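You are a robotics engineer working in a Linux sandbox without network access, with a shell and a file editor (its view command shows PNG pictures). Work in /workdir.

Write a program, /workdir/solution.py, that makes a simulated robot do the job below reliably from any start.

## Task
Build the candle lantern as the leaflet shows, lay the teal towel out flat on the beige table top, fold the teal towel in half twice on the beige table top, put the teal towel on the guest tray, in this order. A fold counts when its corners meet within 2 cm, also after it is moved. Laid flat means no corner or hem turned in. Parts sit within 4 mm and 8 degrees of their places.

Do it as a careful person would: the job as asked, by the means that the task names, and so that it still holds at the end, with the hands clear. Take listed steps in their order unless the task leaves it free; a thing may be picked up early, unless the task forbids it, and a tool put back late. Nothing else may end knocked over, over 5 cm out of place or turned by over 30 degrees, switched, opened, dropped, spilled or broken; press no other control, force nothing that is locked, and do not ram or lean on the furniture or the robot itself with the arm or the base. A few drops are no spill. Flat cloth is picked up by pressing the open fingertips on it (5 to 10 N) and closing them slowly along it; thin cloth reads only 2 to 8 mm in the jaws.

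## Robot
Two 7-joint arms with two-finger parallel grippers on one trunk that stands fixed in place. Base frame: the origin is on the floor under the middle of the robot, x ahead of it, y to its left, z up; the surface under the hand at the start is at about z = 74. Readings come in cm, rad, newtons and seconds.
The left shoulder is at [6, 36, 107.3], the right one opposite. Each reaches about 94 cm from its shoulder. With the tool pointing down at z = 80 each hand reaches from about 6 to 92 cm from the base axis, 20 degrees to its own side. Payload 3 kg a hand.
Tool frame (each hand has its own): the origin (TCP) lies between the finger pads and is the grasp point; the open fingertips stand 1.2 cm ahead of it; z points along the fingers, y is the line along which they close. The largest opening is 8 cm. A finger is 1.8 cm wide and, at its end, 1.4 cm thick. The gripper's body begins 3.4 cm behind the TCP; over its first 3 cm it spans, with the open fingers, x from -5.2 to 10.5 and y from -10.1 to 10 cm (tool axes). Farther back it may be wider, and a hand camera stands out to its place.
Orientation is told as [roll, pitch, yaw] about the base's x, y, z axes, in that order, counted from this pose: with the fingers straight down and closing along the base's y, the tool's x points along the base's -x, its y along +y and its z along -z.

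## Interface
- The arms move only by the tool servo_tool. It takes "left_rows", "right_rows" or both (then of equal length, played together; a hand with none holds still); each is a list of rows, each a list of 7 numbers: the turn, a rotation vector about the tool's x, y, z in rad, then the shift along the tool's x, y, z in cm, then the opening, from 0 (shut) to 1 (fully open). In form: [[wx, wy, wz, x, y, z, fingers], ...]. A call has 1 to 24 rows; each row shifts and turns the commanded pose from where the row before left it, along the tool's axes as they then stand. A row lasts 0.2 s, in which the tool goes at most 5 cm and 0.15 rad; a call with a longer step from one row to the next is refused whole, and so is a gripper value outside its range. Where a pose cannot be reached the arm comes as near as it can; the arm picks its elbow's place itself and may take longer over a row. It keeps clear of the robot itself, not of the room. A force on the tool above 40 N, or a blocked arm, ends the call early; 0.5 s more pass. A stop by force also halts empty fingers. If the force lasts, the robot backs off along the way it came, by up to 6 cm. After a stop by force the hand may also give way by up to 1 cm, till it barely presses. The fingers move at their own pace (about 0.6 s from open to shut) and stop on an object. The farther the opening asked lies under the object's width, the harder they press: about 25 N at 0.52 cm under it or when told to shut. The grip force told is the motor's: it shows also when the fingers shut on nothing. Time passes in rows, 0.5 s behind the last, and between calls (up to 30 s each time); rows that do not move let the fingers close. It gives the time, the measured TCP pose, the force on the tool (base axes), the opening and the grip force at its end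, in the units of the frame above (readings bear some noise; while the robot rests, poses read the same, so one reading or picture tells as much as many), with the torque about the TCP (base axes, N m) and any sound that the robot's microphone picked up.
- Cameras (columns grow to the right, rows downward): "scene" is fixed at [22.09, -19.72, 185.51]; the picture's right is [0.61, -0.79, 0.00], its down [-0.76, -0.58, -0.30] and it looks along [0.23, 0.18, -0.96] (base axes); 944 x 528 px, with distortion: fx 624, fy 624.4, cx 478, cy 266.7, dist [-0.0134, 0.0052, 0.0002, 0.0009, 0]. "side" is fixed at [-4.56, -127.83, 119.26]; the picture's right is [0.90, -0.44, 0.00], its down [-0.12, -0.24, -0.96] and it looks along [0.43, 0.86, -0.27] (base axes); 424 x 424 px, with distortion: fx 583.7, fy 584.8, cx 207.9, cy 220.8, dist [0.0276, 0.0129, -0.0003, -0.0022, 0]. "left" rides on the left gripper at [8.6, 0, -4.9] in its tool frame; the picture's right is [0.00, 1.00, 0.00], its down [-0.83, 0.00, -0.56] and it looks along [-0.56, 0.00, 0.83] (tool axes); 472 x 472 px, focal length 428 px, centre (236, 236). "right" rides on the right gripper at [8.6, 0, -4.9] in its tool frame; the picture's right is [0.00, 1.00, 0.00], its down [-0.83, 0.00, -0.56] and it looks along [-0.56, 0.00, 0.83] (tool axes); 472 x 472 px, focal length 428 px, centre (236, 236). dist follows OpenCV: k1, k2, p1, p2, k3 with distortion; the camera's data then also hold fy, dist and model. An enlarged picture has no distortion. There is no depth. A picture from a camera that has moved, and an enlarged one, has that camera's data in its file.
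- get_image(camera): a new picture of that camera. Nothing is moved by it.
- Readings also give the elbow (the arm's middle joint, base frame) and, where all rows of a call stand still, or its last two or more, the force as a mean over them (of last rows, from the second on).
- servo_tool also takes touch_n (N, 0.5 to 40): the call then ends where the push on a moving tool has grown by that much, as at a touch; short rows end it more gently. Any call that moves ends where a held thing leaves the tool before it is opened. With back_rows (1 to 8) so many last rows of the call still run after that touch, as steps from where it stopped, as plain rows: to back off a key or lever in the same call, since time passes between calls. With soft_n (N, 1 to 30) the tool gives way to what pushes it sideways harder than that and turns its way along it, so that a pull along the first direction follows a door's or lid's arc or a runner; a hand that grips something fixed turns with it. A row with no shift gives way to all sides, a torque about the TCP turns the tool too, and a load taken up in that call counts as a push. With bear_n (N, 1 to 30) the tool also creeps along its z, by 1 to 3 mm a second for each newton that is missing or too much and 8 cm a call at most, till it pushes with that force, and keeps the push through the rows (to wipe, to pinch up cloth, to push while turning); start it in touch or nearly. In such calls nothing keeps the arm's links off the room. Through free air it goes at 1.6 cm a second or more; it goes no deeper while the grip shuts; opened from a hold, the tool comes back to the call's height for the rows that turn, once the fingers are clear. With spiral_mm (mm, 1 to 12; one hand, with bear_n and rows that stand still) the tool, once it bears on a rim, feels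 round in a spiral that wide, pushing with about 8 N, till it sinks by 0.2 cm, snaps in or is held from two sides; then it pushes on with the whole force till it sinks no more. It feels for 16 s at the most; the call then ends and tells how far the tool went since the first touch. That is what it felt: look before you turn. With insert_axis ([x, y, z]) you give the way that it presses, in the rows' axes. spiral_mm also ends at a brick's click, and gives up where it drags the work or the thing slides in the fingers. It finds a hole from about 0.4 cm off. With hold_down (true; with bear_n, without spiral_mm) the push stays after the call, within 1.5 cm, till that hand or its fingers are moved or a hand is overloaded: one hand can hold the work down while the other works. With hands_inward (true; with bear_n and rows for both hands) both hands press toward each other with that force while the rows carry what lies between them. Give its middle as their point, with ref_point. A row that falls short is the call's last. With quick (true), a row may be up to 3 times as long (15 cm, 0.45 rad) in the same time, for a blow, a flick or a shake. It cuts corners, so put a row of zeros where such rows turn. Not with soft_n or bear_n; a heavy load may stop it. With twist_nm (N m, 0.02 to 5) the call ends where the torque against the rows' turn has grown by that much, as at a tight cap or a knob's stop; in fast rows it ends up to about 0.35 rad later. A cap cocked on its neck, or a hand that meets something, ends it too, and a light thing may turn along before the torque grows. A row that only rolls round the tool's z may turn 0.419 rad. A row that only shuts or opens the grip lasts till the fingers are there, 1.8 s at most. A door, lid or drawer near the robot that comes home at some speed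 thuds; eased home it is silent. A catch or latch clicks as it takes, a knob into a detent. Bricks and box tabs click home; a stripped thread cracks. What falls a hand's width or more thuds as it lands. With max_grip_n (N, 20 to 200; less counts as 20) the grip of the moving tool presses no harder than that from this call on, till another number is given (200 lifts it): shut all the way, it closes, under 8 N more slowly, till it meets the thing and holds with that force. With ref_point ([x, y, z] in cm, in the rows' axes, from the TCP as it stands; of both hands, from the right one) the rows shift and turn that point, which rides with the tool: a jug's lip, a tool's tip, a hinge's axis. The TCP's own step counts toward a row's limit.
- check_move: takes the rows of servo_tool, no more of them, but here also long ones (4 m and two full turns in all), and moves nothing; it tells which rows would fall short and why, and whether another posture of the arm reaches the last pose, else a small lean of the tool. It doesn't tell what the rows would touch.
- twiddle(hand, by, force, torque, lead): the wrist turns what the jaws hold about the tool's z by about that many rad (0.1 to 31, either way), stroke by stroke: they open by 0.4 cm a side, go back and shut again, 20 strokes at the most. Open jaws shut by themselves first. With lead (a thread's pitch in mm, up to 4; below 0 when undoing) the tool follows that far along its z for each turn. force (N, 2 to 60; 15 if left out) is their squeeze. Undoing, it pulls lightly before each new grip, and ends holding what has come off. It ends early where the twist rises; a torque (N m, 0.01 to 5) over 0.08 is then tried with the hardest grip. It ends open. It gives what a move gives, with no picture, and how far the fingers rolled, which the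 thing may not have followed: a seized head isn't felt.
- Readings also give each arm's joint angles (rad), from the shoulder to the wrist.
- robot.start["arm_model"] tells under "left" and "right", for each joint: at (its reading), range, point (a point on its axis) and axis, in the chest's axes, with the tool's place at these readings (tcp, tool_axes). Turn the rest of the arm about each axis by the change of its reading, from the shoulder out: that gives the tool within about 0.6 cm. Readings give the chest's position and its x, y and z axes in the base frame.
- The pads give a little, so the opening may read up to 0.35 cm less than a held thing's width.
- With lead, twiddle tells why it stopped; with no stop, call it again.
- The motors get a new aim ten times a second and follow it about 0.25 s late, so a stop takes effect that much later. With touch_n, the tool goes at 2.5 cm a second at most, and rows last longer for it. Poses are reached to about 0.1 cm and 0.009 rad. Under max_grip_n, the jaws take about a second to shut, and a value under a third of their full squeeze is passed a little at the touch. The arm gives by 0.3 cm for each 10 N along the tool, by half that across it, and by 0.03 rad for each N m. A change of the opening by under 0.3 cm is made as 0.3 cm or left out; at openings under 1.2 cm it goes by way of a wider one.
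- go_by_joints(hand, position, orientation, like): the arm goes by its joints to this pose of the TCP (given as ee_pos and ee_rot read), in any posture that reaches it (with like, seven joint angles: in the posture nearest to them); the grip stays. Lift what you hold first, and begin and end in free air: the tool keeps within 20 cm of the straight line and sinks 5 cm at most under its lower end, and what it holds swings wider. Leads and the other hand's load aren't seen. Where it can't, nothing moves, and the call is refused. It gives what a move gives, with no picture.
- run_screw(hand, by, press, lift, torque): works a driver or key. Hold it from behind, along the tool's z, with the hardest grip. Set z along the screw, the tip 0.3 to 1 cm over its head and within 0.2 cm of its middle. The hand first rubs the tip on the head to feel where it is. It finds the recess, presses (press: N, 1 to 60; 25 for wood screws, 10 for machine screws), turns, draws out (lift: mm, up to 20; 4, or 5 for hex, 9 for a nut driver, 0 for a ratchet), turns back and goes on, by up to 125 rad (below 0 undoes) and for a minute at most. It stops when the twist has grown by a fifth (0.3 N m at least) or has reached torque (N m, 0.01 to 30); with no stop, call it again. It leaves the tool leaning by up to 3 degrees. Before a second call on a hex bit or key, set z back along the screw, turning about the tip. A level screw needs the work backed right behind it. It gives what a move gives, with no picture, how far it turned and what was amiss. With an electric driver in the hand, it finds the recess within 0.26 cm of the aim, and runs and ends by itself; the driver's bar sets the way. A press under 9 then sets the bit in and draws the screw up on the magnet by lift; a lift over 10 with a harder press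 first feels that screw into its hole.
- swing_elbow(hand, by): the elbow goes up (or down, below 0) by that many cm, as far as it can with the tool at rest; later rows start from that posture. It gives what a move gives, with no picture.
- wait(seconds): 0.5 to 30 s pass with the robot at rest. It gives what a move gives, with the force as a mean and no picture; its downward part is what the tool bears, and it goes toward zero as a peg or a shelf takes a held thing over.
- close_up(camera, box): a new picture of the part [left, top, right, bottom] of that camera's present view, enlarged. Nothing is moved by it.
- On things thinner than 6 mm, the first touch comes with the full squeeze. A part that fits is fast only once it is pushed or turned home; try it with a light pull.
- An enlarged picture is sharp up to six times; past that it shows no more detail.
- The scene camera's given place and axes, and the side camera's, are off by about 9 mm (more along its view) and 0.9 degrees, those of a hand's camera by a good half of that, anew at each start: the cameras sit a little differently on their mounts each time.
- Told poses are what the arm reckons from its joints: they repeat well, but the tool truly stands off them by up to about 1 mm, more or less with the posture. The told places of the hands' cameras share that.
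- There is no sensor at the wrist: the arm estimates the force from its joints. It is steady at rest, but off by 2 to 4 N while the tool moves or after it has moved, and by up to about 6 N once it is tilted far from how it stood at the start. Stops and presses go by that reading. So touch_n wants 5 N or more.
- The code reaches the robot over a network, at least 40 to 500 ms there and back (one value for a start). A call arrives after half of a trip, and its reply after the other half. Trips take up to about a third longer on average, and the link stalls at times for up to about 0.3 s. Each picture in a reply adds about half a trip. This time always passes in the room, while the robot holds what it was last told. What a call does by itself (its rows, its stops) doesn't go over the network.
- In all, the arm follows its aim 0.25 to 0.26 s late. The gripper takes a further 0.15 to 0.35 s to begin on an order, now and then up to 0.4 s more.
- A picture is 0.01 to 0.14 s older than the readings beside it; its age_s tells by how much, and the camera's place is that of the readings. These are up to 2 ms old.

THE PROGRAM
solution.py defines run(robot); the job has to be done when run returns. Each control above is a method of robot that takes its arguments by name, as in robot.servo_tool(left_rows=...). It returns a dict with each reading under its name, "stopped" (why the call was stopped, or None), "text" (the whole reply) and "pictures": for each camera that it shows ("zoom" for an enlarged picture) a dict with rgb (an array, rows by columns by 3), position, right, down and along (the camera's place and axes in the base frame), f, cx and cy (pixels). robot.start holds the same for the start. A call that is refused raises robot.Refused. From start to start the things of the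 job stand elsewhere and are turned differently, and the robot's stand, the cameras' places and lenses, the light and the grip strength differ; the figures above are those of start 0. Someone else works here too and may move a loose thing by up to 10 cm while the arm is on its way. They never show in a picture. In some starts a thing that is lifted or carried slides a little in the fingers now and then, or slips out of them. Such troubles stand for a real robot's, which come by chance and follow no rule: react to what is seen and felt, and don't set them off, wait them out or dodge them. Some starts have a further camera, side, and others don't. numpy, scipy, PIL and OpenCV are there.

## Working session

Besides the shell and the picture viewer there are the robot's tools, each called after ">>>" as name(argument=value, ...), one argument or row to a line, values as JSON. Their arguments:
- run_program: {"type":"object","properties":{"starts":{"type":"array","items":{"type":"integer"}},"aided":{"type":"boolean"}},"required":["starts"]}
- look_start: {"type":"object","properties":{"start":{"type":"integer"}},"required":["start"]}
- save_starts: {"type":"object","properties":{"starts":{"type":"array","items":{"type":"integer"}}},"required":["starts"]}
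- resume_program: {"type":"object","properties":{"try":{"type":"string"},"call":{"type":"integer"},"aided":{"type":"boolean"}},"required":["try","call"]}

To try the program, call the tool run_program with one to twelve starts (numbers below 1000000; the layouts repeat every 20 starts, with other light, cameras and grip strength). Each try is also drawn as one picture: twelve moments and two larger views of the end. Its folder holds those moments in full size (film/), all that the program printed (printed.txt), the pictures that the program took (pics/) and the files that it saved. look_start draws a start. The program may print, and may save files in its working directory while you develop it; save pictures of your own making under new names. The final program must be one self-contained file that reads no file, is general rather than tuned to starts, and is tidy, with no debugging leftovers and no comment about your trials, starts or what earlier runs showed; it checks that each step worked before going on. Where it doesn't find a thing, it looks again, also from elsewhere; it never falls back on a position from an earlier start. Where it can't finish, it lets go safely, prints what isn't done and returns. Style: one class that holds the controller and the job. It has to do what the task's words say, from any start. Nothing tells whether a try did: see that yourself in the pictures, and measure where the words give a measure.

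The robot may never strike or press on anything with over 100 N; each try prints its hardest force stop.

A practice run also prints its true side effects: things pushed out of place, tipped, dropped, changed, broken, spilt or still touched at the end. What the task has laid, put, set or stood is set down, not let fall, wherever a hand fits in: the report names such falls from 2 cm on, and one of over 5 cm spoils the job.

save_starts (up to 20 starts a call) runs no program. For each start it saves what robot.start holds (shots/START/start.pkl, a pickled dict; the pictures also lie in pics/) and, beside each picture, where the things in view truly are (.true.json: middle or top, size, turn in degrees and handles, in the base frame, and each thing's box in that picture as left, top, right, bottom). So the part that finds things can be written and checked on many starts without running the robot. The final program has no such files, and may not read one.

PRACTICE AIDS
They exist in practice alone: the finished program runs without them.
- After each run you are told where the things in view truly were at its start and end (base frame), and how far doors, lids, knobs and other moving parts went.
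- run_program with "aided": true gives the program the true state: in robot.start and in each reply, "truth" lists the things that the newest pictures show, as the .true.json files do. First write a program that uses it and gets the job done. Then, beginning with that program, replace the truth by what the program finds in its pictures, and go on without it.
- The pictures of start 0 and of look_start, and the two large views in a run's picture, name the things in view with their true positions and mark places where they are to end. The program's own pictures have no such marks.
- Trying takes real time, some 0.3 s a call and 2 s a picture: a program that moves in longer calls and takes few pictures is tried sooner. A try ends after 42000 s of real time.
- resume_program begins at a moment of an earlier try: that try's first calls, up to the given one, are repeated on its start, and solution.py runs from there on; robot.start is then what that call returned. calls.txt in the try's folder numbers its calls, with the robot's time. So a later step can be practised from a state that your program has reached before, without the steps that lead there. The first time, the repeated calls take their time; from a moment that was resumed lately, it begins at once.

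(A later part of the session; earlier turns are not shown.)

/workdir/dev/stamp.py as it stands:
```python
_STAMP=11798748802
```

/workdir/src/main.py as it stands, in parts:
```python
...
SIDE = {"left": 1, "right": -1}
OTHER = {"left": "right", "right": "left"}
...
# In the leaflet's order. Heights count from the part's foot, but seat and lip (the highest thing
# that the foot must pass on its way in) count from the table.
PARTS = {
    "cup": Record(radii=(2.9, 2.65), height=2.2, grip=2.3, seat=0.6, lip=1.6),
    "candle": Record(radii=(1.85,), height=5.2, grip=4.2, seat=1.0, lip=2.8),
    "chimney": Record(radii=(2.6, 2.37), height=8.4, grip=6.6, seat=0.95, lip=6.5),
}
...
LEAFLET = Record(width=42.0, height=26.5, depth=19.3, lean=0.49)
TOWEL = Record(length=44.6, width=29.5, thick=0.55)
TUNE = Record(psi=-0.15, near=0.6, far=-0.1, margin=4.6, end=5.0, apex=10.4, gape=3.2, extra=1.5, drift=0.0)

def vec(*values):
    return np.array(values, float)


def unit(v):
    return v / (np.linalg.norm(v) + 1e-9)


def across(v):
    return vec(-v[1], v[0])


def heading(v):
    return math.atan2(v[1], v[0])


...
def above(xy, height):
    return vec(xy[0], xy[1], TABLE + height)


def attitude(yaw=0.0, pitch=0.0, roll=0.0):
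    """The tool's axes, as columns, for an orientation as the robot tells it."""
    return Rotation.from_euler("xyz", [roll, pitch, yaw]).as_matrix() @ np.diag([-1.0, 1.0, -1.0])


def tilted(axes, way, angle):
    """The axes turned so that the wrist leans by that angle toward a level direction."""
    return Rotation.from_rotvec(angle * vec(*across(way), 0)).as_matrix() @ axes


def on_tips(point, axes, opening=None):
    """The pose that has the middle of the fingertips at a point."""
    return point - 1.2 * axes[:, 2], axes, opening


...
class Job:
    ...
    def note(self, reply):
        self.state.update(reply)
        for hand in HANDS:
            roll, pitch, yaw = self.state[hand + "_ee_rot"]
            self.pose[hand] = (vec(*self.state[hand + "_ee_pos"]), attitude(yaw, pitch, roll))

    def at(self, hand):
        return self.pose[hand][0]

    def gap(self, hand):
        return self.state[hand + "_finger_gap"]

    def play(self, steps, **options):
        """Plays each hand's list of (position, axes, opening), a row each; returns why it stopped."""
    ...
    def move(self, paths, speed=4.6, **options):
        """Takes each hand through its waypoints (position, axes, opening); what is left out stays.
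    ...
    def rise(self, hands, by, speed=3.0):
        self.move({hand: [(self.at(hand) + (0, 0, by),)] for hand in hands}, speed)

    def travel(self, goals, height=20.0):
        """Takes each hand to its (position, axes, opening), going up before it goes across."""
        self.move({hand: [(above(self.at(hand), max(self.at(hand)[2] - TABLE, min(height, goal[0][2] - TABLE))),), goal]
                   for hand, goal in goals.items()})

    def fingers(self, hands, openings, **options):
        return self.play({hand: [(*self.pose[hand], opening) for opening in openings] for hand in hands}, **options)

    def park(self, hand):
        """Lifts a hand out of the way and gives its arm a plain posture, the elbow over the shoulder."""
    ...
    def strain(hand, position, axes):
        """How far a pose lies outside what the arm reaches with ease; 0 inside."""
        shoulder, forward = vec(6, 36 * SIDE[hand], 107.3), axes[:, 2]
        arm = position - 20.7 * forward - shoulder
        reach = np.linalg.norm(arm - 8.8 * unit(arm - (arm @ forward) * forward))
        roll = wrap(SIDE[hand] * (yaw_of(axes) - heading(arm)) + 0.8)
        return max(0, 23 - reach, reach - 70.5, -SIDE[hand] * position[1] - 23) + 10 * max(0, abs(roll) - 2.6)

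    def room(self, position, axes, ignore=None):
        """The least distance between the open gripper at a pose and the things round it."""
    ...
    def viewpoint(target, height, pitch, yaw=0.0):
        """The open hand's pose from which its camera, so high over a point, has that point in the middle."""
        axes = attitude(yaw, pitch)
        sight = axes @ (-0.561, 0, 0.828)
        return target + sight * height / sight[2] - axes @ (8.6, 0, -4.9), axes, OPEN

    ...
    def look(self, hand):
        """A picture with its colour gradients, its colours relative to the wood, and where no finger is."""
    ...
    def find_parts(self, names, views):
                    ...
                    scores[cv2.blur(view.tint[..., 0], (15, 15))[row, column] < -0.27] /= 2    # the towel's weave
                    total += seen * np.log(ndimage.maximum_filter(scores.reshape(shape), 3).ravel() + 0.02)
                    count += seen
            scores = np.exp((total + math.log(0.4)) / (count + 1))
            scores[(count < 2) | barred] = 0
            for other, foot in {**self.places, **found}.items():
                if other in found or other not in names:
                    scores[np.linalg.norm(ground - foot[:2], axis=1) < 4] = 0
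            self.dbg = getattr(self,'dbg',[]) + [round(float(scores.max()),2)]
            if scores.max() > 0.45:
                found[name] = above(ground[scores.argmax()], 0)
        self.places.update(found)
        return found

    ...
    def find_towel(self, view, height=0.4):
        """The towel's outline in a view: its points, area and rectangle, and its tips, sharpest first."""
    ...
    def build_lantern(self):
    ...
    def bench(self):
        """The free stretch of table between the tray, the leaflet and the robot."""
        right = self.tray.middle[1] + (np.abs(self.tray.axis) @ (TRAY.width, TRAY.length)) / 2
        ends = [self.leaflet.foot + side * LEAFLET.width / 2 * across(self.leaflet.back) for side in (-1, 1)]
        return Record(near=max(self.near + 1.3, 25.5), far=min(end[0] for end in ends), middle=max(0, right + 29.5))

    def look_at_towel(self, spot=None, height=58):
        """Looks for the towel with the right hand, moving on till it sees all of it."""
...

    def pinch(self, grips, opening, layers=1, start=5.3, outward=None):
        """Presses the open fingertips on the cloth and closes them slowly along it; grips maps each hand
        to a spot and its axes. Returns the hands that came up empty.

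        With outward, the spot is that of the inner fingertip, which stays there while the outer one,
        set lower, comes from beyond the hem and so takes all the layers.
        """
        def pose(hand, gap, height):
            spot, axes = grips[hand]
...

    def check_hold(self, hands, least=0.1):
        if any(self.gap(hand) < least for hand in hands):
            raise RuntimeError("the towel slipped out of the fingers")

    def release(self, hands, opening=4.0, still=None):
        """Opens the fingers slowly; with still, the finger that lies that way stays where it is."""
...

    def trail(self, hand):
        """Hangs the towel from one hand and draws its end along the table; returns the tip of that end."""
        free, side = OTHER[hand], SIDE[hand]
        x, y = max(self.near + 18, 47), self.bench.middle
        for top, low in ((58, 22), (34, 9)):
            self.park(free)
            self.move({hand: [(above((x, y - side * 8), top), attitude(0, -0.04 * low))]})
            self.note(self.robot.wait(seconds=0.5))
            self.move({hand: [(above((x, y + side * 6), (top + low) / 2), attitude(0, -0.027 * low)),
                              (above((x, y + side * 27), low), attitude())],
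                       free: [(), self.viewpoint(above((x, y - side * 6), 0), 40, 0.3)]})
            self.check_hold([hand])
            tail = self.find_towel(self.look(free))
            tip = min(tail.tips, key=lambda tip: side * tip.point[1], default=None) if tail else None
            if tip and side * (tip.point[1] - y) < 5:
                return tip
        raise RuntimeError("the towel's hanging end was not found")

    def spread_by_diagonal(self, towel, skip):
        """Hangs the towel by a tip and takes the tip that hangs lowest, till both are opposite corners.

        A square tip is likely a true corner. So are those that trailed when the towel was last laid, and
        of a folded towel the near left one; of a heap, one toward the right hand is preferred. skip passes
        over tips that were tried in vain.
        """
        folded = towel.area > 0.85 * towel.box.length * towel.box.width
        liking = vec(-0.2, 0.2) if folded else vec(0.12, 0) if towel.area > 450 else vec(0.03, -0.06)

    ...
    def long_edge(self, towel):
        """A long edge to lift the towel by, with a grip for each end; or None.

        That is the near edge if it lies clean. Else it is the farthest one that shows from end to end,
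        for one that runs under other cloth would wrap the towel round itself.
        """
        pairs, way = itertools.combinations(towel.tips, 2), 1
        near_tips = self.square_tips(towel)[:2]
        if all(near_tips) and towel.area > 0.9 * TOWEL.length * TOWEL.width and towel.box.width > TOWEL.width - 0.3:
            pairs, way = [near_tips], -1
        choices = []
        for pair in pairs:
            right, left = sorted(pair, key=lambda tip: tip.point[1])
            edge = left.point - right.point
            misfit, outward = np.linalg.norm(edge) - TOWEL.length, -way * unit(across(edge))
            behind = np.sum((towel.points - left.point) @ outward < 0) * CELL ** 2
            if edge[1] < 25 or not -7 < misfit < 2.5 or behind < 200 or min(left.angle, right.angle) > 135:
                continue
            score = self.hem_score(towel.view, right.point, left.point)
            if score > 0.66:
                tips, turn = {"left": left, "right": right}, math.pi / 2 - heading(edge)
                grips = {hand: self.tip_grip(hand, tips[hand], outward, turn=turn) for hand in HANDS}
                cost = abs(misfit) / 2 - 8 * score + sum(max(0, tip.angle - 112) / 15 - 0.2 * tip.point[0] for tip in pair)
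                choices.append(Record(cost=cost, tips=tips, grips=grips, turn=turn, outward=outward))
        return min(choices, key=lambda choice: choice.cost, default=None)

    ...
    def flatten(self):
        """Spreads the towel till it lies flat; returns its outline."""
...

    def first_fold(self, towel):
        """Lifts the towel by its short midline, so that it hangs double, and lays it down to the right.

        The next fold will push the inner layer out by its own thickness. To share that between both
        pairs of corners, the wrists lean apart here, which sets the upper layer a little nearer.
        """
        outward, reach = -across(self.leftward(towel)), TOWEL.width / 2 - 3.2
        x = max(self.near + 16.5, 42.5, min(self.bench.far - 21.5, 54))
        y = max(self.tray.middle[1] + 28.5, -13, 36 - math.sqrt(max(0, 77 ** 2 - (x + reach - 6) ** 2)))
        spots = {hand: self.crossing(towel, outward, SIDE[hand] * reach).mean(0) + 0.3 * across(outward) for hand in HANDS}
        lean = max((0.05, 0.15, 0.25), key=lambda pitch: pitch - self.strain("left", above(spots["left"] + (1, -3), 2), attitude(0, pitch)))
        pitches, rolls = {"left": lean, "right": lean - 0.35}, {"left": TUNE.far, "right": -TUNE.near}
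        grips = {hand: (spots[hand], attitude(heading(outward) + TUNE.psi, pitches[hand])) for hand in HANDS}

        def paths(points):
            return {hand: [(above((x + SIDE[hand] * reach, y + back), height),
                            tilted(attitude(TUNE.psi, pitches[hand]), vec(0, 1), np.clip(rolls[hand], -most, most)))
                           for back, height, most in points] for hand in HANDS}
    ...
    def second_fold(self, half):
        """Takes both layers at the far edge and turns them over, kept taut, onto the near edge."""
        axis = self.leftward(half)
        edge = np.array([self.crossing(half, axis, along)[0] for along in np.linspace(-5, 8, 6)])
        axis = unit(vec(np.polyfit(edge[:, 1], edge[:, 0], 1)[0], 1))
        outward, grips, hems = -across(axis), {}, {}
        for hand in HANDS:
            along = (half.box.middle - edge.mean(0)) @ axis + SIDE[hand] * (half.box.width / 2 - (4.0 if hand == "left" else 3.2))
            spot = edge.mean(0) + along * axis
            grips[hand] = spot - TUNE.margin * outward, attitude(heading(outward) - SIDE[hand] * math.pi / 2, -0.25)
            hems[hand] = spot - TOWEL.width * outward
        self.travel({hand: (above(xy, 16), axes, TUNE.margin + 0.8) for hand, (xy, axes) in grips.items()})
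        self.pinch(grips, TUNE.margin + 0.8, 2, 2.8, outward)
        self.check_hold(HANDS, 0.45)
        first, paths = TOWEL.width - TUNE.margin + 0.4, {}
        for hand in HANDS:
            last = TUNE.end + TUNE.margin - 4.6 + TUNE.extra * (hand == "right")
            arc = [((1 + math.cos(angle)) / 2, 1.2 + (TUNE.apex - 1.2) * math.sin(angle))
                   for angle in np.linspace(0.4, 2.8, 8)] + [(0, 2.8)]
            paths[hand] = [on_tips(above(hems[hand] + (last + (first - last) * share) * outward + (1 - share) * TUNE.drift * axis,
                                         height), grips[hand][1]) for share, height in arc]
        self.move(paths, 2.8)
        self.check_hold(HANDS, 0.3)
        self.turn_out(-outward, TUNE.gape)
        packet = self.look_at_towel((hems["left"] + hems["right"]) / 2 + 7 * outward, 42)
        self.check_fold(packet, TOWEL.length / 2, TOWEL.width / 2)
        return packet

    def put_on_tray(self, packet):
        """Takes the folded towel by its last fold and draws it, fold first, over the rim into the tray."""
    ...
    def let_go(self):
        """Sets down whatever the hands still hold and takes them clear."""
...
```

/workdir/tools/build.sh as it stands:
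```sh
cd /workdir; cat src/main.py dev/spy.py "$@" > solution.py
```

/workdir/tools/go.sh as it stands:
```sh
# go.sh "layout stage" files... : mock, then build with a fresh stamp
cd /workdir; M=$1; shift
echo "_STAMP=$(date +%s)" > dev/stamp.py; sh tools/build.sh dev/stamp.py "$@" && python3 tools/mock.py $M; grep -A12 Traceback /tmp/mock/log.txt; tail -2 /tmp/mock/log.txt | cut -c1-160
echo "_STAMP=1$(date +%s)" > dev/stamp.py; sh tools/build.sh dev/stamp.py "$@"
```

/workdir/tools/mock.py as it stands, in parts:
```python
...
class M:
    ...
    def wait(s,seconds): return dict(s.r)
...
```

```bash
cd /workdir && python3 - <<'E'
s=open('src/main.py').read()
def rep(a,b):
    global s
    assert s.count(a)==1,(s.count(a),a)
    s=s.replace(a,b)
def between(a,b,new):
    global s
    i=s.index(a); k=s.index(b,i); s=s[:i]+new+s[k:]
rep("            self.dbg = getattr(self,'dbg',[]) + [round(float(scores.max()),2)]\n","")
rep("if scores.max() > 0.45:\n                found","if scores.max() > part.clarity:\n                found")
rep("# that the foot must pass on its way in) count from the table.","# that the foot must pass on its way in) count from the table. clarity is the least score of its rim.")
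rep("seat=0.6, lip=1.6)","seat=0.6, lip=1.6, clarity=0.5)")
rep("seat=1.0, lip=2.8)","seat=1.0, lip=2.8, clarity=0.52)")
rep("seat=0.95, lip=6.5)","seat=0.95, lip=6.5, clarity=0.45)")
rep("extra=1.5, drift=0.0)","extra=1.0, drift=0.0, ease=1.0, drop=0.0, bear=10, roll=0.0)")
between("    def trail(self, hand):","    def spread_by_diagonal",'''    def trail(self, hand):
        """Hangs the towel from one hand and draws its end along the table; returns the tip of that end.

        The end has to meet the table at a shallow angle, or it rolls under and shows blunt.
        """
        free, side, top = OTHER[hand], SIDE[hand], 56
        x, y = max(self.near + 18, 47), np.clip(self.bench.middle - side * 16, -16, 16)

        def pose(along, height):
            return above((x, y + side * along), height), attitude(0, -0.027 * max(0, height - 23))

        for attempt in range(4):
            self.park(free)
            self.move({hand: [pose(0, top)]})
            self.note(self.robot.wait(seconds=2))
            self.move({hand: [pose(26, top - 10.5), pose(45, 0.7 * top - 14.5)],
                       free: [(), self.viewpoint(above((x, y + side * 9), 0), 40, 0.3)]})
            self.check_hold([hand])
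            tail = self.find_towel(self.look(free))
            tip = min(tail.tips, key=lambda tip: side * tip.point[1], default=None) if tail else None
            if not tip or side * (tip.point[1] - y) > 22:
                top = max(34, top - 11)
            elif tip.angle < 126 or attempt > 1:
                return tip
        raise RuntimeError("the towel's hanging end was not found")

''')
rep('''        pairs, way = itertools.combinations(towel.tips, 2), 1
''','''        pairs = [(pair, 1) for pair in itertools.combinations(towel.tips, 2)]
''')
rep("            pairs, way = [near_tips], -1\n","            pairs.append((near_tips, -1))\n")
rep("        for pair in pairs:\n            right, left","        for pair, way in pairs:\n            right, left")
rep('''                choices.append(Record(cost=cost, tips=tips, grips=grips, turn=turn, outward=outward))
''','''                if max(grip.fault for grip in grips.values()) < 1.5:
                    choices.append(Record(cost=cost + 50 * way, tips=tips, grips=grips, turn=turn, outward=outward))
''')
rep('''        x = max(self.near + 16.5, 42.5, min(self.bench.far - 21.5, 54))
        y = max(self.tray.middle[1] + 28.5, -13, 36 - math.sqrt(max(0, 77 ** 2 - (x + reach - 6) ** 2)))
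''','''        x, y = self.folding_place()
''')
rep('''    def first_fold(self, towel):''','''    def folding_place(self):
        """Where the middle of the first fold is to lie: in reach, beside the tray and clear of the leaflet."""
        foot, back = self.leaflet.foot, self.leaflet.back

        def farthest(y):
            sides = np.clip(y + vec(-2, 24) - foot[1], -LEAFLET.width / 2, LEAFLET.width / 2)
            return np.min(foot[0] - sides * back[1] / back[0]) - TOWEL.width / 2 - 7.5

        y, nearest = max(self.tray.middle[1] + 28.5, -13), max(self.near + 14.5, 40.5)
        if farthest(y) < nearest + 1 and back[1] < 0:
            y = max(y, -4)
        x = max(nearest, min(farthest(y), max(54, nearest + 2)))
        return x, max(y, 36 - math.sqrt(max(0, 77 ** 2 - (x + 5.5) ** 2)))

    def first_fold(self, towel):''')
between("    def pinch(self","    def check_hold",'''    def pinch(self, grips, opening, layers=1, start=5.3, outward=None, under=0, lift=(0, 0, 2)):
        """Presses the open fingertips on the cloth and closes them slowly along it; grips maps each hand
        to a spot and its axes. Returns the hands that came up empty.

        With outward, the spot is that of the inner fingertip, which stays there while the outer one
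        comes from beyond the hem. That one is set so much lower that it takes the given number of
        layers and passes over those under them.
        """
        def pose(hand, gap, height):
            spot, axes = grips[hand]
            point = above(spot, height)
            if outward is not None:
                sign = np.sign(axes[:2, 1] @ outward)
                slant = min(0.25, 0.3 * layers / gap) if layers > 1 else 0.08
                axes = tilted(axes, sign * axes[:2, 1], TUNE.drop / 5 if under else slant)
                point += sign * axes[:, 1] * gap / 2
            return on_tips(point, axes, gap)

        self.move({hand: [pose(hand, opening, start + 3), pose(hand, opening, start)] for hand in grips}, 3)
        if any(np.linalg.norm(self.at(hand) - pose(hand, opening, start)[0]) > 1 for hand in grips):
            raise RuntimeError("the towel lies out of reach")
        resting = np.mean([self.state[hand + "_wrist_force"][2] for hand in grips])
        lowest = 0.3 * (layers + under) + (0.1 if outward is None else -0.2)
        self.move({hand: [pose(hand, opening, lowest)] for hand in grips}, 0.5, touch_n=8)
        gaps = [opening] * 2 + list(np.arange(opening, 0.7 + 0.45 * layers, -0.36))
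        while gaps:
            steps = {}
            for hand in grips:
                height = self.at(hand)[2] - pose(hand, gaps[0], 0)[0][2]
                steps[hand] = [pose(hand, gap, height) for gap in gaps] + [(*pose(hand, gaps[-1] - 0.4, height)[:2], 0)] * 2
            if not self.play(steps, bear_n=(TUNE.bear if under else 10) + float(np.clip(resting - 0.5, -1.5, 2.5))):
                break
            gaps = [gap for gap in gaps[1:] if gap < max(map(self.gap, grips)) - 0.1]
        else:
            self.fingers(grips, [0, 0])
        for hand in grips:
            self.held[hand] = "towel"
        goals = {hand: [(self.at(hand) + lift,)] for hand in grips}
        try:
            self.move(goals, 1.5)
        except RuntimeError:
            self.move(goals, 1.5)
        missed = [hand for hand in grips if self.gap(hand) < 0.15]
        for hand in missed:
            self.held[hand] = None
        return missed

''')
rep("self.pinch(grips, TUNE.margin + 0.8, 2, 2.8, outward)","self.pinch(grips, TUNE.margin + 0.8, 2, 2.8, outward, lift=(*(-TUNE.ease * outward), 2))")
rep("first, paths = TOWEL.width - TUNE.margin + 0.4, {}","first, paths = TOWEL.width - TUNE.margin + 0.4 - TUNE.ease, {}")
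rep('''                                         height), grips[hand][1]) for share, height in arc]''','''                                         height), tilted(grips[hand][1], -outward, TUNE.roll * (1 - share))) for share, height in arc]''')
open('src/main.py','w').write(s)
E
cat > dev/b3.py <<'E'
import os, random, json
_CAP=1500; _REAL=5900; _T0=_time.time()
_R=random.Random(os.urandom(8))
_O=[0,1,2,3]
_pl=Job.play
def _play(j,*a,**k):
    if _time.time()-_T0>_REAL: raise TimeoutError('real cap')
    return _pl(j,*a,**k)
Job.play=_play
def _K(j): return np.array(j.robot.truth.get('teal towel',{}).get('own_corners',np.zeros((4,3))))-[0,0,74]
def _L(j): return _K(j)[_O]
def _D(j): L=_L(j)[:,:2]; return max(np.linalg.norm(a-b) for a in L for b in L)
def _rec(j,tag,**k): print('DATA',json.dumps(dict(tag=tag,t=j.state['t'],v=j.robot.n,K=_K(j).round(2).tolist(),O=[int(o) for o in _O],top=round(j.robot.truth['teal towel'].get('top_z',74)-74,2),**k)),flush=True)
def _draw(R): TUNE.__dict__.update(psi=R.uniform(-.2,-.12),near=R.uniform(.58,.72),far=R.uniform(-.18,0.),margin=4.6,end=R.uniform(5.0,6.2),apex=10.4,gape=3.2,extra=R.uniform(.3,1.1),drift=0.,ease=R.choice([.6,1.2]),roll=R.choice([0,0,.15]))
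def _shot(j,hand,pose,other=None):
    j.travel({hand:pose,**(other or {})}); j.robot.stack.append('snap'); j.look(hand); j.robot.stack.pop()
def _top(j,xy,h=19):
    for p in(.58,.45,.3):
        pose=j.viewpoint(above(xy,1),h,p,0)
        if j.strain('right',*pose[:2])<.5: return _shot(j,'right',pose)
def _low(j,xy):
    for y in(-1.57,-1.8,-2.05,-2.3):
        pose=j.viewpoint(above(xy,1),12.5,-.42,y)
        if j.strain('left',*pose[:2])<.1 and j.room(*pose[:2])>2:
            j.travel({'right':(above((48,-22),24),attitude())}); _shot(j,'left',pose); j.park('left'); return
def _views(j,low=True):
    c=_L(j)[:,:2].mean(0)
    try:
        _top(j,c+(2,-2))
        if low: _low(j,c+(1.5,0))
    except RuntimeError as e: print('VIEW FAILED',e); j.park('left')
def _tug(j,u,first):
    R=_R; w=across(u); L=_L(j); q=(L[:,:2]-L[0,:2])@np.c_[u,w]; both=q[2,0]-q[1,0]>1.4 and q[3,0]>2.2
    P=dict(drop=.5 if both else R.choice([-.3,-.15,0,.1]),bear=R.choice([7,10]),m=R.choice([3.3,3.8]),inset=R.choice([2.5,3.5]),h=R.choice([1.8,3.]),over=R.choice([.2,.7]))
    TUNE.drop,TUNE.bear=P['drop'],P['bear']
    d=vec(-.1 if not both else 1.,np.clip(q[:3,1].mean(),-.5,.8))-q[3]; d+=P['over']*unit(d); s=d[0]*u+d[1]*w
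    spot=L[3,:2]+P['m']*u-P['inset']*w; axes=attitude(heading(u)+math.pi/2); op=P['m']+(.7 if not both else 2.4); A=L
    j.travel({'right':(above(spot-op/2*u,12),axes,op)})
    miss=j.pinch({'right':(spot,axes)},op,1,4.2,-u,3,(0,0,P['h'])); g=j.gap('right'); B=_L(j); p=j.at('right').copy()-(0,0,P['h']); C=B
    if not miss:
        j.move({'right':[(p+(*(.6*s),P['h']),),(p+(*s,.7),)]},.9); C=_L(j)
    j.release(['right'],op+.6,u); E=_L(j); j.rise(['right'],6,2)
    _rec(j,'tug',**P,both=bool(both),d=d.round(2).tolist(),u=u.round(3).tolist(),g=g,z=round(p[2]-75.2,2),A=A.round(2).tolist(),B=B.round(2).tolist(),C=C.round(2).tolist(),E=E.round(2).tolist())
def _round(j):
    _draw(_R); towel=j.flatten(); K=_K(j); o=np.argsort(K[:,1]); b=sorted(o[:2],key=lambda i:K[i,0]); t=sorted(o[2:],key=lambda i:K[i,0]); _O[:]=[b[0],t[0],t[1],b[1]]
    _rec(j,'flat',**{k:round(v,2) for k,v in vars(TUNE).items()})
    try: half=j.first_fold(towel)
    finally: _rec(j,'half')
    H=_L(j); u=unit((H[3]-H[0])[:2]); _top(j,H[1,:2]+(2,-2))
    try: p=j.second_fold(half)
    finally: _rec(j,'packet')
    _views(j)
    for i in range(4):
        if _D(j)>6.5 or (i>1 and _D(j)<1.7): break
        _tug(j,u,i==0); _views(j,i==0)
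    _rec(j,'packet2')
    if _D(j)<2.3:
        p=j.look_at_towel(_L(j)[:,:2].mean(0)+(7,-11),42)
        try: j.put_on_tray(p)
        finally: _rec(j,'tray')
        _top(j,_L(j)[:,:2].mean(0)-(2,2),22)
def _job(j):
    j.build_lantern()
    for _ in range(3):
        try: _round(j)
        except RuntimeError as e: print('Setback:',e); j.let_go()
        if _time.time()-_T0>_REAL-1200: break
E
TRUTH=1 sh tools/go.sh "18" dev/b3.py; grep -c . /tmp/mock/log.txt; grep -n "Setback\|DATA" /tmp/mock/log.txt | cut -c1-150 | head -30
```

```text
Traceback (most recent call last):
  File "/workdir/solution.py", line 1255, in run
    try: _job(j)
         ~~~~^^^
  File "/workdir/solution.py", line 1323, in _job
    try: _round(j)
         ~~~~~~^^^
  File "/workdir/solution.py", line 1303, in _round
    _draw(_R); towel=j.flatten(); K=_K(j); o=np.argsort(K[:,1]); b=sorted(o[:2],key=lambda i:K[i,0]); t=sorted(o[2:],key=lambda i:K[i,0]); _O[:]=[b[0],t[0],t[1],b[1]]
                     ~~~~~~~~~^^
  File "/workdir/solution.py", line 980, in flatten
    self.spread_by_diagonal(towel, setbacks)
    ~~~~~~~~~~~~~~~~~~~~~~~^^^^^^^^^^^^^^^^^
TimeoutError: cap
END 1501.2000000000005 real 15
346
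67:DATA {"tag": "flat", "t": 242.09999999999997, "v": 42, "K": [[67.6, 22.5, 0.3], [38.3, 22.3, 0.3], [38.6, -22.3, 0.3], [68.1, -22.0, 0.3]], "O": [2
72:DATA {"tag": "half", "t": 267.79999999999995, "v": 43, "K": [[67.6, 22.5, 0.3], [38.3, 22.3, 0.3], [38.6, -22.3, 0.3], [68.1, -22.0, 0.3]], "O": [2
78:DATA {"tag": "packet", "t": 296.5999999999999, "v": 45, "K": [[67.6, 22.5, 0.3], [38.3, 22.3, 0.3], [38.6, -22.3, 0.3], [68.1, -22.0, 0.3]], "O": [
79:DATA {"tag": "packet2", "t": 307.3999999999999, "v": 47, "K": [[67.6, 22.5, 0.3], [38.3, 22.3, 0.3], [38.6, -22.3, 0.3], [68.1, -22.0, 0.3]], "O": 
99:Setback: the towel's hanging end was not found
121:Setback: the towel's hanging end was not found
143:Setback: the towel's hanging end was not found
165:Setback: the towel's hanging end was not found
187:Setback: the towel's hanging end was not found
209:Setback: the towel's hanging end was not found
231:Setback: the towel's hanging end was not found
253:Setback: the towel's hanging end was not found
275:Setback: the towel's hanging end was not found
297:Setback: the towel's hanging end was not found
```

```bash
cd /workdir && sed 's/^def _D(j):.*/def _D(j): return 2.0/; s/_CAP=1500/_CAP=520/' dev/b3.py > /tmp/b3m.py && TRUTH=1 sh tools/go.sh "2" /tmp/b3m.py | tail -3; grep -n "Setback\|DATA\|put_on" /tmp/mock/log.txt | cut -c1-110 | head -30; ls /tmp/mock | grep snap | head -20
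```

```text
    ~~~~~~~~~~~~~~~~~~~~~~~^^^^^^^^^^^^^^^^^
TimeoutError: cap
END 521.8000000000003 real 7
71:DATA {"tag": "flat", "t": 265.7, "v": 44, "K": [[67.6, 22.5, 0.3], [38.3, 22.3, 0.3], [38.6, -22.3, 0.3], [
76:DATA {"tag": "half", "t": 292.4, "v": 45, "K": [[67.6, 22.5, 0.3], [38.3, 22.3, 0.3], [38.6, -22.3, 0.3], [
82:DATA {"tag": "packet", "t": 321.59999999999997, "v": 47, "K": [[67.6, 22.5, 0.3], [38.3, 22.3, 0.3], [38.6,
85:DATA {"tag": "tug", "t": 355.7000000000001, "v": 49, "K": [[67.6, 22.5, 0.3], [38.3, 22.3, 0.3], [38.6, -22
88:DATA {"tag": "tug", "t": 390.80000000000024, "v": 51, "K": [[67.6, 22.5, 0.3], [38.3, 22.3, 0.3], [38.6, -2
91:DATA {"tag": "tug", "t": 417.00000000000034, "v": 52, "K": [[67.6, 22.5, 0.3], [38.3, 22.3, 0.3], [38.6, -2
94:DATA {"tag": "tug", "t": 443.20000000000044, "v": 53, "K": [[67.6, 22.5, 0.3], [38.3, 22.3, 0.3], [38.6, -2
95:DATA {"tag": "packet2", "t": 446.50000000000045, "v": 54, "K": [[67.6, 22.5, 0.3], [38.3, 22.3, 0.3], [38.6
100:478s #273 put_on_tray  -> None 
101:DATA {"tag": "tray", "t": 478.0000000000004, "v": 57, "K": [[67.6, 22.5, 0.3], [38.3, 22.3, 0.3], [38.6, -
p046_snap_r.pkl
p048_snap_r.pkl
p049_snap_l.pkl
p050_snap_r.pkl
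p051_snap_l.pkl
p052_snap_r.pkl
p053_snap_r.pkl
p054_snap_r.pkl
p058_snap_r.pkl
```

```bash
cd /workdir && echo "_STAMP=1$(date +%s)" > dev/stamp.py && sh tools/build.sh dev/stamp.py dev/b3.py && python3 -m py_compile solution.py && tail -8 solution.py
```

```text
        finally: _rec(j,'tray')
        _top(j,_L(j)[:,:2].mean(0)-(2,2),22)
def _job(j):
    j.build_lantern()
    for _ in range(3):
        try: _round(j)
        except RuntimeError as e: print('Setback:',e); j.let_go()
        if _time.time()-_T0>_REAL-1200: break
```

>>> run_program(
  starts=[100,102,103,104,105,106,107,110,113,114,115,119],
  aided=true,
)

```text
start 100: the program ran to its end; ended at 323 s after 231 calls; force stops 0; side effects: none; picture: runs/043_start100/film.png
truly, at the start (base frame, cm): brass candle cup middle [47.4, 36.3, 75.1], turned 120.0 degrees; votive candle middle [33.4, 17.6, 76.7], turned 42.0 degrees; amber glass chimney middle [50.2, 21.9, 78.2], turned -113.0 degrees; teal towel middle [50.0, -12.5, 76.1], its own corners [[43.2, -10.2, 74.3], [52.0, 0.4, 75.0], [60.7, -22.1, 74.3], [38.8, -16.4, 75.2]], 27% lying open; beige table top top [63.4, -14.0, 74.0], turned -90.0 degrees; guest tray top [46.9, -48.5, 74.6], turned -90.0 degrees; guest tray middle [50.4, -48.5, 75.1], turned -90.0 degrees; leaflet middle [84.0, 0.4, 87.3], turned -92.0 degrees
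truly, at the end (base frame, cm): brass candle cup middle [64.0, -48.5, 75.7], turned -12.0 degrees; votive candle middle [64.0, -48.5, 77.7], turned 42.0 degrees; amber glass chimney middle [50.3, 22.1, 76.6], turned 177.0 degrees; teal towel middle [50.0, -12.5, 76.1], its own corners [[43.2, -10.2, 74.3], [52.0, 0.4, 75.0], [60.7, -22.1, 74.3], [38.8, -16.4, 75.2]], 27% lying open; beige table top top [63.4, -14.0, 74.0], turned -90.0 degrees; guest tray top [46.9, -48.5, 74.6], turned -90.0 degrees

start 102: the program ran to its end; ended at 978 s after 420 calls; force stops 0; side effects: gt towel is still touched; picture: runs/043_start102/film.png
truly, at the start (base frame, cm): brass candle cup middle [40.5, 36.3, 75.1], turned -168.0 degrees; votive candle middle [52.4, 40.1, 76.7], turned -110.0 degrees; amber glass chimney middle [54.3, 27.2, 78.2], turned 126.0 degrees; teal towel middle [45.5, -5.3, 76.0], its own corners [[39.1, -2.5, 74.3], [48.8, 7.4, 74.8], [53.6, -18.0, 74.3], [35.5, -8.2, 76.0]], 29% lying open; beige table top top [58.4, -4.0, 74.0], turned -90.0 degrees; guest tray top [41.9, -38.5, 74.6], turned -90.0 degrees; leaflet middle [75.9, 7.2, 87.3], turned -103.0 degrees; guest tray middle [45.4, -38.5, 75.1], turned -90.0 degrees
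truly, at the end (base frame, cm): brass candle cup middle [58.8, -38.4, 75.7], turned -168.0 degrees; votive candle middle [58.8, -38.3, 77.7], turned -55.0 degrees; amber glass chimney middle [58.9, -38.4, 79.2], turned 127.0 degrees; teal towel middle [35.5, 3.6, 74.9], its own corners [[31.3, 24.4, 74.9], [41.8, 15.2, 74.3], [30.3, -23.2, 78.2], [52.8, -8.8, 74.7]], 52% lying open; beige table top top [58.4, -4.0, 74.0], turned -90.0 degrees; guest tray top [41.9, -38.4, 74.6], turned -90.0 degrees; guest tray middle [45.4, -38.4, 75.1], turned -90.0 degrees

start 103: the program ran to its end; ended at 1023 s after 460 calls; force stops 0; side effects: none; picture: runs/043_start103/film.png
truly, at the start (base frame, cm): brass candle cup middle [50.6, 40.7, 75.1], turned 177.0 degrees; votive candle middle [66.4, 25.8, 76.7], turned 173.0 degrees; amber glass chimney middle [48.2, 25.6, 78.2], turned -119.0 degrees; teal towel middle [63.6, -11.4, 76.0], its own corners [[57.9, -7.9, 74.3], [67.7, 1.0, 74.7], [70.8, -23.5, 74.3], [51.0, -14.4, 74.6]], 28% lying open; beige table top top [73.4, -9.0, 74.0], turned -90.0 degrees; guest tray top [56.9, -43.5, 74.6], turned -90.0 degrees; guest tray middle [60.4, -43.5, 75.1], turned -90.0 degrees; leaflet middle [85.2, 3.0, 87.3], turned -91.0 degrees
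truly, at the end (base frame, cm): brass candle cup middle [73.9, -43.8, 75.7], turned 151.0 degrees; votive candle middle [74.0, -43.9, 77.7], turned 180.0 degrees; amber glass chimney middle [73.9, -43.9, 79.2], turned -121.0 degrees; teal towel middle [41.8, 2.0, 74.8], its own corners [[33.8, 10.9, 70.9], [37.0, 10.4, 73.6], [36.8, 10.0, 68.8], [36.0, 10.2, 75.7]], 26% lying open; beige table top top [73.4, -9.0, 74.0], turned -90.0 degrees; guest tray top [56.8, -43.6, 74.6], turned -90.0 degrees; leaflet middle [85.2, 3.0, 87.3], turned -91.0 degrees

start 104: the program ran to its end; ended at 940 s after 401 calls; force stops 1, the hardest at 40 N; side effects: gt towel is still touched; picture: runs/043_start104/film.png
truly, at the start (base frame, cm): brass candle cup middle [37.7, 37.5, 75.1], turned -103.0 degrees; votive candle middle [43.4, 45.9, 76.7], turned -49.0 degrees; amber glass chimney middle [55.9, 36.2, 78.2], turned 3.0 degrees; teal towel middle [41.7, 2.3, 76.0], its own corners [[37.0, 6.9, 74.3], [49.7, 12.5, 74.7], [45.3, -13.3, 74.3], [30.0, 3.9, 74.8]], 29% lying open; beige table top top [58.4, 1.0, 74.0], turned -90.0 degrees; guest tray top [41.9, -33.5, 74.6], turned -90.0 degrees; leaflet middle [76.2, 13.8, 87.3], turned -96.0 degrees; guest tray middle [45.4, -33.5, 75.1], turned -90.0 degrees
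truly, at the end (base frame, cm): brass candle cup middle [58.7, -33.2, 75.7], turned -108.0 degrees; votive candle middle [58.7, -33.2, 77.7], turned -52.0 degrees; amber glass chimney middle [58.7, -33.2, 79.2], turned 5.0 degrees; teal towel middle [33.6, 6.9, 75.6], its own corners [[49.9, 1.5, 74.2], [33.3, 24.9, 74.4], [28.7, 23.6, 74.3], [31.3, 1.9, 74.4]], 38% lying open; beige table top top [58.4, 1.0, 74.0], turned -90.0 degrees; guest tray top [41.6, -33.3, 74.6], turned -90.0 degrees; leaflet middle [76.2, 13.8, 87.3], turned -96.0 degrees; guest tray middle [45.2, -33.2, 75.1], turned -90.0 degrees

start 105: the program ran to its end; ended at 1240 s after 539 calls; force stops 0; side effects: gt towel is still touched; picture: runs/043_start105/film.png
truly, at the start (base frame, cm): brass candle cup middle [53.2, 52.3, 75.1], turned 73.0 degrees; votive candle middle [55.9, 35.4, 76.7], turned -8.0 degrees; amber glass chimney middle [45.7, 32.8, 78.2], turned -49.0 degrees; teal towel middle [61.1, -0.5, 75.9], its own corners [[54.0, 1.8, 74.3], [62.8, 13.3, 75.3], [72.0, -10.6, 74.3], [52.0, -15.5, 74.3]], 33% lying open; beige table top top [73.4, -4.0, 74.0], turned -90.0 degrees; guest tray top [56.9, -38.5, 74.6], turned -90.0 degrees; guest tray middle [60.4, -38.5, 75.1], turned -90.0 degrees; leaflet middle [89.9, -3.2, 87.3], turned -93.0 degrees
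truly, at the end (base frame, cm): brass candle cup middle [75.8, -39.4, 75.7], turned -14.0 degrees; votive candle middle [75.8, -39.5, 77.7], turned -9.0 degrees; amber glass chimney middle [75.8, -39.4, 79.2], turned -48.0 degrees; teal towel middle [46.8, 1.8, 75.2], its own corners [[41.4, 9.5, 76.2], [40.9, 11.5, 75.6], [39.8, 11.8, 74.3], [45.8, 10.5, 79.0]], 26% lying open; beige table top top [73.4, -4.0, 74.0], turned -90.0 degrees; guest tray top [58.9, -39.0, 74.6], turned -92.0 degrees

start 106: the program ran to its end; ended at 839 s after 390 calls; force stops 1, the hardest at 47 N; side effects: none; picture: runs/043_start106/film.png
truly, at the start (base frame, cm): brass candle cup middle [65.6, 37.3, 75.1], turned 106.0 degrees; votive candle middle [69.2, 21.6, 76.7], turned 121.0 degrees; amber glass chimney middle [48.1, 29.2, 78.2], turned 104.0 degrees; teal towel middle [63.7, 0.0, 76.1], its own corners [[60.2, 6.1, 74.3], [74.1, 8.2, 75.3], [62.6, -13.5, 74.3], [52.6, 4.2, 74.4]], 27% lying open; beige table top top [73.4, -4.0, 74.0], turned -90.0 degrees; guest tray top [56.9, -38.5, 74.6], turned -90.0 degrees; guest tray middle [60.4, -38.5, 75.1], turned -90.0 degrees; leaflet middle [87.7, 13.2, 87.3], turned -79.0 degrees
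truly, at the end (base frame, cm): brass candle cup middle [74.0, -38.5, 75.7], turned 105.0 degrees; votive candle middle [74.0, -38.5, 77.7], turned 121.0 degrees; amber glass chimney middle [74.0, -38.6, 79.2], turned 105.0 degrees; teal towel middle [53.9, -0.8, 74.7], its own corners [[36.3, 5.9, 74.0], [65.3, 11.6, 74.6], [69.9, 9.4, 74.4], [40.7, 10.1, 75.1]], 55% lying open; beige table top top [73.4, -4.0, 74.0], turned -90.0 degrees; guest tray top [56.9, -38.5, 74.6], turned -90.0 degrees; guest tray middle [60.4, -38.5, 75.1], turned -90.0 degrees

start 107: the program ran to its end; ended at 1022 s after 468 calls; force stops 0; side effects: gt towel is still touched; picture: runs/043_start107/film.png
truly, at the start (base frame, cm): brass candle cup middle [59.7, 17.0, 75.1], turned -93.0 degrees; votive candle middle [41.6, 44.1, 76.7], turned 171.0 degrees; amber glass chimney middle [46.7, 36.1, 78.2], turned 180.0 degrees; teal towel middle [53.8, -9.6, 75.9], its own corners [[49.5, -3.7, 74.3], [62.4, 0.8, 76.3], [55.7, -24.0, 74.3], [37.8, -14.4, 74.3]], 31% lying open; beige table top top [68.4, -4.0, 74.0], turned -90.0 degrees; guest tray top [51.9, -38.5, 74.6], turned -90.0 degrees; guest tray middle [55.4, -38.5, 75.1], turned -90.0 degrees; leaflet middle [87.8, -5.0, 87.3], turned -91.0 degrees
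truly, at the end (base frame, cm): brass candle cup middle [69.0, -38.4, 75.7], turned -94.0 degrees; votive candle middle [69.1, -38.3, 77.7], turned -132.0 degrees; amber glass chimney middle [69.1, -38.2, 79.2], turned 180.0 degrees; teal towel middle [46.9, 0.7, 75.2], its own corners [[39.7, 11.0, 74.7], [42.1, 10.2, 75.5], [43.6, 10.5, 78.9], [40.4, 10.7, 74.3]], 26% lying open; beige table top top [68.4, -4.0, 74.0], turned -90.0 degrees; guest tray top [51.9, -38.5, 74.6], turned -90.0 degrees

start 110: the program ran to its end; ended at 1020 s after 421 calls; force stops 0; side effects: gt towel is still touched; picture: runs/043_start110/film.png
truly, at the start (base frame, cm): brass candle cup middle [50.5, 28.9, 75.1], turned -127.0 degrees; votive candle middle [41.0, 12.1, 76.7], turned 88.0 degrees; amber glass chimney middle [61.8, 31.3, 78.2], turned 113.0 degrees; teal towel middle [63.0, -11.5, 76.0], its own corners [[57.1, -7.6, 74.3], [67.6, 0.5, 74.9], [69.1, -24.5, 74.3], [50.4, -13.1, 75.1]], 28% lying open; beige table top top [68.4, -14.0, 74.0], turned -90.0 degrees; guest tray top [51.9, -48.5, 74.6], turned -90.0 degrees; guest tray middle [55.4, -48.5, 75.1], turned -90.0 degrees; leaflet middle [84.4, -2.3, 87.3], turned -86.0 degrees
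truly, at the end (base frame, cm): brass candle cup middle [69.0, -48.3, 75.7], turned -162.0 degrees; votive candle middle [69.1, -48.3, 77.7], turned 88.0 degrees; amber glass chimney middle [69.1, -48.3, 79.2], turned 112.0 degrees; teal towel middle [52.7, -16.0, 106.7], its own corners [[50.8, -19.3, 119.9], [49.0, -19.8, 112.1], [51.0, -12.6, 82.6], [54.7, -16.0, 85.9]], 13% lying open; beige table top top [68.4, -14.0, 74.0], turned -90.0 degrees; guest tray top [51.9, -48.4, 74.6], turned -90.0 degrees; guest tray middle [55.4, -48.4, 75.1], turned -90.0 degrees

start 113: the program ran to its end; ended at 1039 s after 430 calls; force stops 2, the hardest at 40 N; side effects: gt towel is still touched; picture: runs/043_start113/film.png
truly, at the start (base frame, cm): brass candle cup middle [51.8, 30.7, 75.1], turned 145.0 degrees; votive candle middle [63.9, 39.0, 76.7], turned -90.0 degrees; amber glass chimney middle [66.3, 54.0, 78.2], turned -74.0 degrees; teal towel middle [73.6, -1.9, 76.1], its own corners [[69.1, 3.1, 74.3], [79.7, 10.4, 75.8], [79.8, -11.1, 74.3], [61.0, -4.3, 77.3]], 29% lying open; beige table top top [78.4, 1.0, 74.0], turned -90.0 degrees; guest tray top [61.9, -33.5, 74.6], turned -90.0 degrees; guest tray middle [65.4, -33.5, 75.1], turned -90.0 degrees; leaflet middle [90.8, 5.3, 87.3], turned -89.0 degrees
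truly, at the end (base frame, cm): brass candle cup middle [79.0, -33.4, 75.7], turned 141.0 degrees; votive candle middle [79.1, -33.3, 77.7], turned -98.0 degrees; amber glass chimney middle [79.0, -33.3, 79.2], turned -75.0 degrees; teal towel middle [59.6, -19.4, 79.8], its own corners [[67.2, -2.2, 77.6], [68.6, -9.0, 74.7], [61.3, -30.7, 96.0], [64.0, -16.6, 76.8]], 27% lying open; beige table top top [78.4, 1.0, 74.0], turned -90.0 degrees; guest tray top [61.9, -33.5, 74.6], turned -90.0 degrees; guest tray middle [65.4, -33.5, 75.1], turned -90.0 degrees; leaflet middle [91.1, 5.2, 87.3], turned -89.0 degrees

start 114: the program ran to its end; ended at 943 s after 421 calls; force stops 0; side effects: none; picture: runs/043_start114/film.png
truly, at the start (base frame, cm): brass candle cup middle [54.2, 28.6, 75.1], turned -85.0 degrees; votive candle middle [71.6, 33.5, 76.7], turned 105.0 degrees; amber glass chimney middle [69.9, 23.5, 78.2], turned -22.0 degrees; teal towel middle [70.1, -18.7, 76.0], its own corners [[66.2, -13.2, 74.3], [80.2, -9.8, 75.0], [71.9, -34.5, 74.3], [56.8, -17.1, 77.0]], 30% lying open; beige table top top [78.4, -14.0, 74.0], turned -90.0 degrees; guest tray top [61.9, -48.5, 74.6], turned -90.0 degrees; guest tray middle [65.4, -48.5, 75.1], turned -90.0 degrees
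truly, at the end (base frame, cm): brass candle cup middle [78.9, -48.6, 75.7], turned -84.0 degrees; votive candle middle [78.9, -48.7, 77.7], turned -163.0 degrees; amber glass chimney middle [79.0, -48.7, 79.2], turned -22.0 degrees; teal towel middle [61.9, -49.0, 75.9], its own corners [[72.1, -41.6, 74.9], [71.9, -42.1, 77.3], [71.4, -41.0, 76.1], [72.0, -41.2, 75.7]], 25% lying open; beige table top top [78.4, -14.0, 74.0], turned -90.0 degrees; guest tray top [61.9, -48.5, 74.6], turned -90.0 degrees; guest tray middle [65.4, -48.5, 75.1], turned -90.0 degrees; leaflet middle [96.0, -10.1, 87.3], turned -90.0 degrees

start 115: the program ran to its end; ended at 996 s after 444 calls; force stops 0; side effects: gt towel is still touched; picture: runs/043_start115/film.png
truly, at the start (base frame, cm): brass candle cup middle [52.6, 32.7, 75.1], turned 36.0 degrees; votive candle middle [59.1, 41.0, 76.7], turned 94.0 degrees; amber glass chimney middle [72.5, 33.5, 78.2], turned -124.0 degrees; teal towel middle [56.8, -3.9, 75.9], its own corners [[50.5, -0.8, 74.3], [60.2, 9.0, 75.1], [65.2, -15.9, 74.3], [43.7, -15.6, 74.3]], 33% lying open; beige table top top [73.4, 1.0, 74.0], turned -90.0 degrees; guest tray top [56.9, -33.5, 74.6], turned -90.0 degrees; guest tray middle [60.4, -33.5, 75.1], turned -90.0 degrees
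truly, at the end (base frame, cm): brass candle cup middle [73.9, -33.4, 75.7], turned -11.0 degrees; votive candle middle [74.0, -33.3, 77.7], turned 99.0 degrees; amber glass chimney middle [73.9, -33.3, 79.2], turned -124.0 degrees; teal towel middle [59.4, -9.6, 108.1], its own corners [[56.2, -6.3, 105.3], [55.0, -9.7, 127.4], [56.8, -13.0, 94.8], [65.3, -9.2, 83.2]], 14% lying open; beige table top top [73.4, 1.0, 74.0], turned -90.0 degrees; guest tray top [56.9, -33.5, 74.6], turned -90.0 degrees; guest tray middle [60.4, -33.5, 75.1], turned -90.0 degrees

start 119: the program ran to its end; ended at 939 s after 421 calls; force stops 0; side effects: none; picture: runs/043_start119/film.png
truly, at the start (base frame, cm): brass candle cup middle [56.5, 21.8, 75.1], turned -158.0 degrees; votive candle middle [41.8, 36.7, 76.7], turned 57.0 degrees; amber glass chimney middle [40.6, 22.6, 78.2], turned -159.0 degrees; teal towel middle [54.9, -3.3, 76.2], its own corners [[48.2, -1.8, 74.3], [55.8, 9.7, 75.1], [65.3, -12.2, 74.3], [44.4, -7.7, 75.3]], 27% lying open; beige table top top [63.4, -9.0, 74.0], turned -90.0 degrees; guest tray top [46.9, -43.5, 74.6], turned -90.0 degrees; guest tray middle [50.4, -43.5, 75.1], turned -90.0 degrees; leaflet middle [77.7, -0.1, 87.3], turned -102.0 degrees
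truly, at the end (base frame, cm): brass candle cup middle [63.7, -43.4, 75.7], turned 165.0 degrees; votive candle middle [63.8, -43.4, 77.7], turned 56.0 degrees; amber glass chimney middle [63.8, -43.4, 79.2], turned -159.0 degrees; teal towel middle [37.4, 6.3, 75.3], its own corners [[30.5, 16.6, 75.1], [29.6, 14.5, 75.1], [31.5, 17.0, 74.3], [31.1, 16.8, 77.5]], 27% lying open; beige table top top [63.4, -9.0, 74.0], turned -90.0 degrees; guest tray top [46.7, -43.5, 74.6], turned -90.0 degrees; leaflet middle [77.7, -0.1, 87.3], turned -102.0 degrees
```

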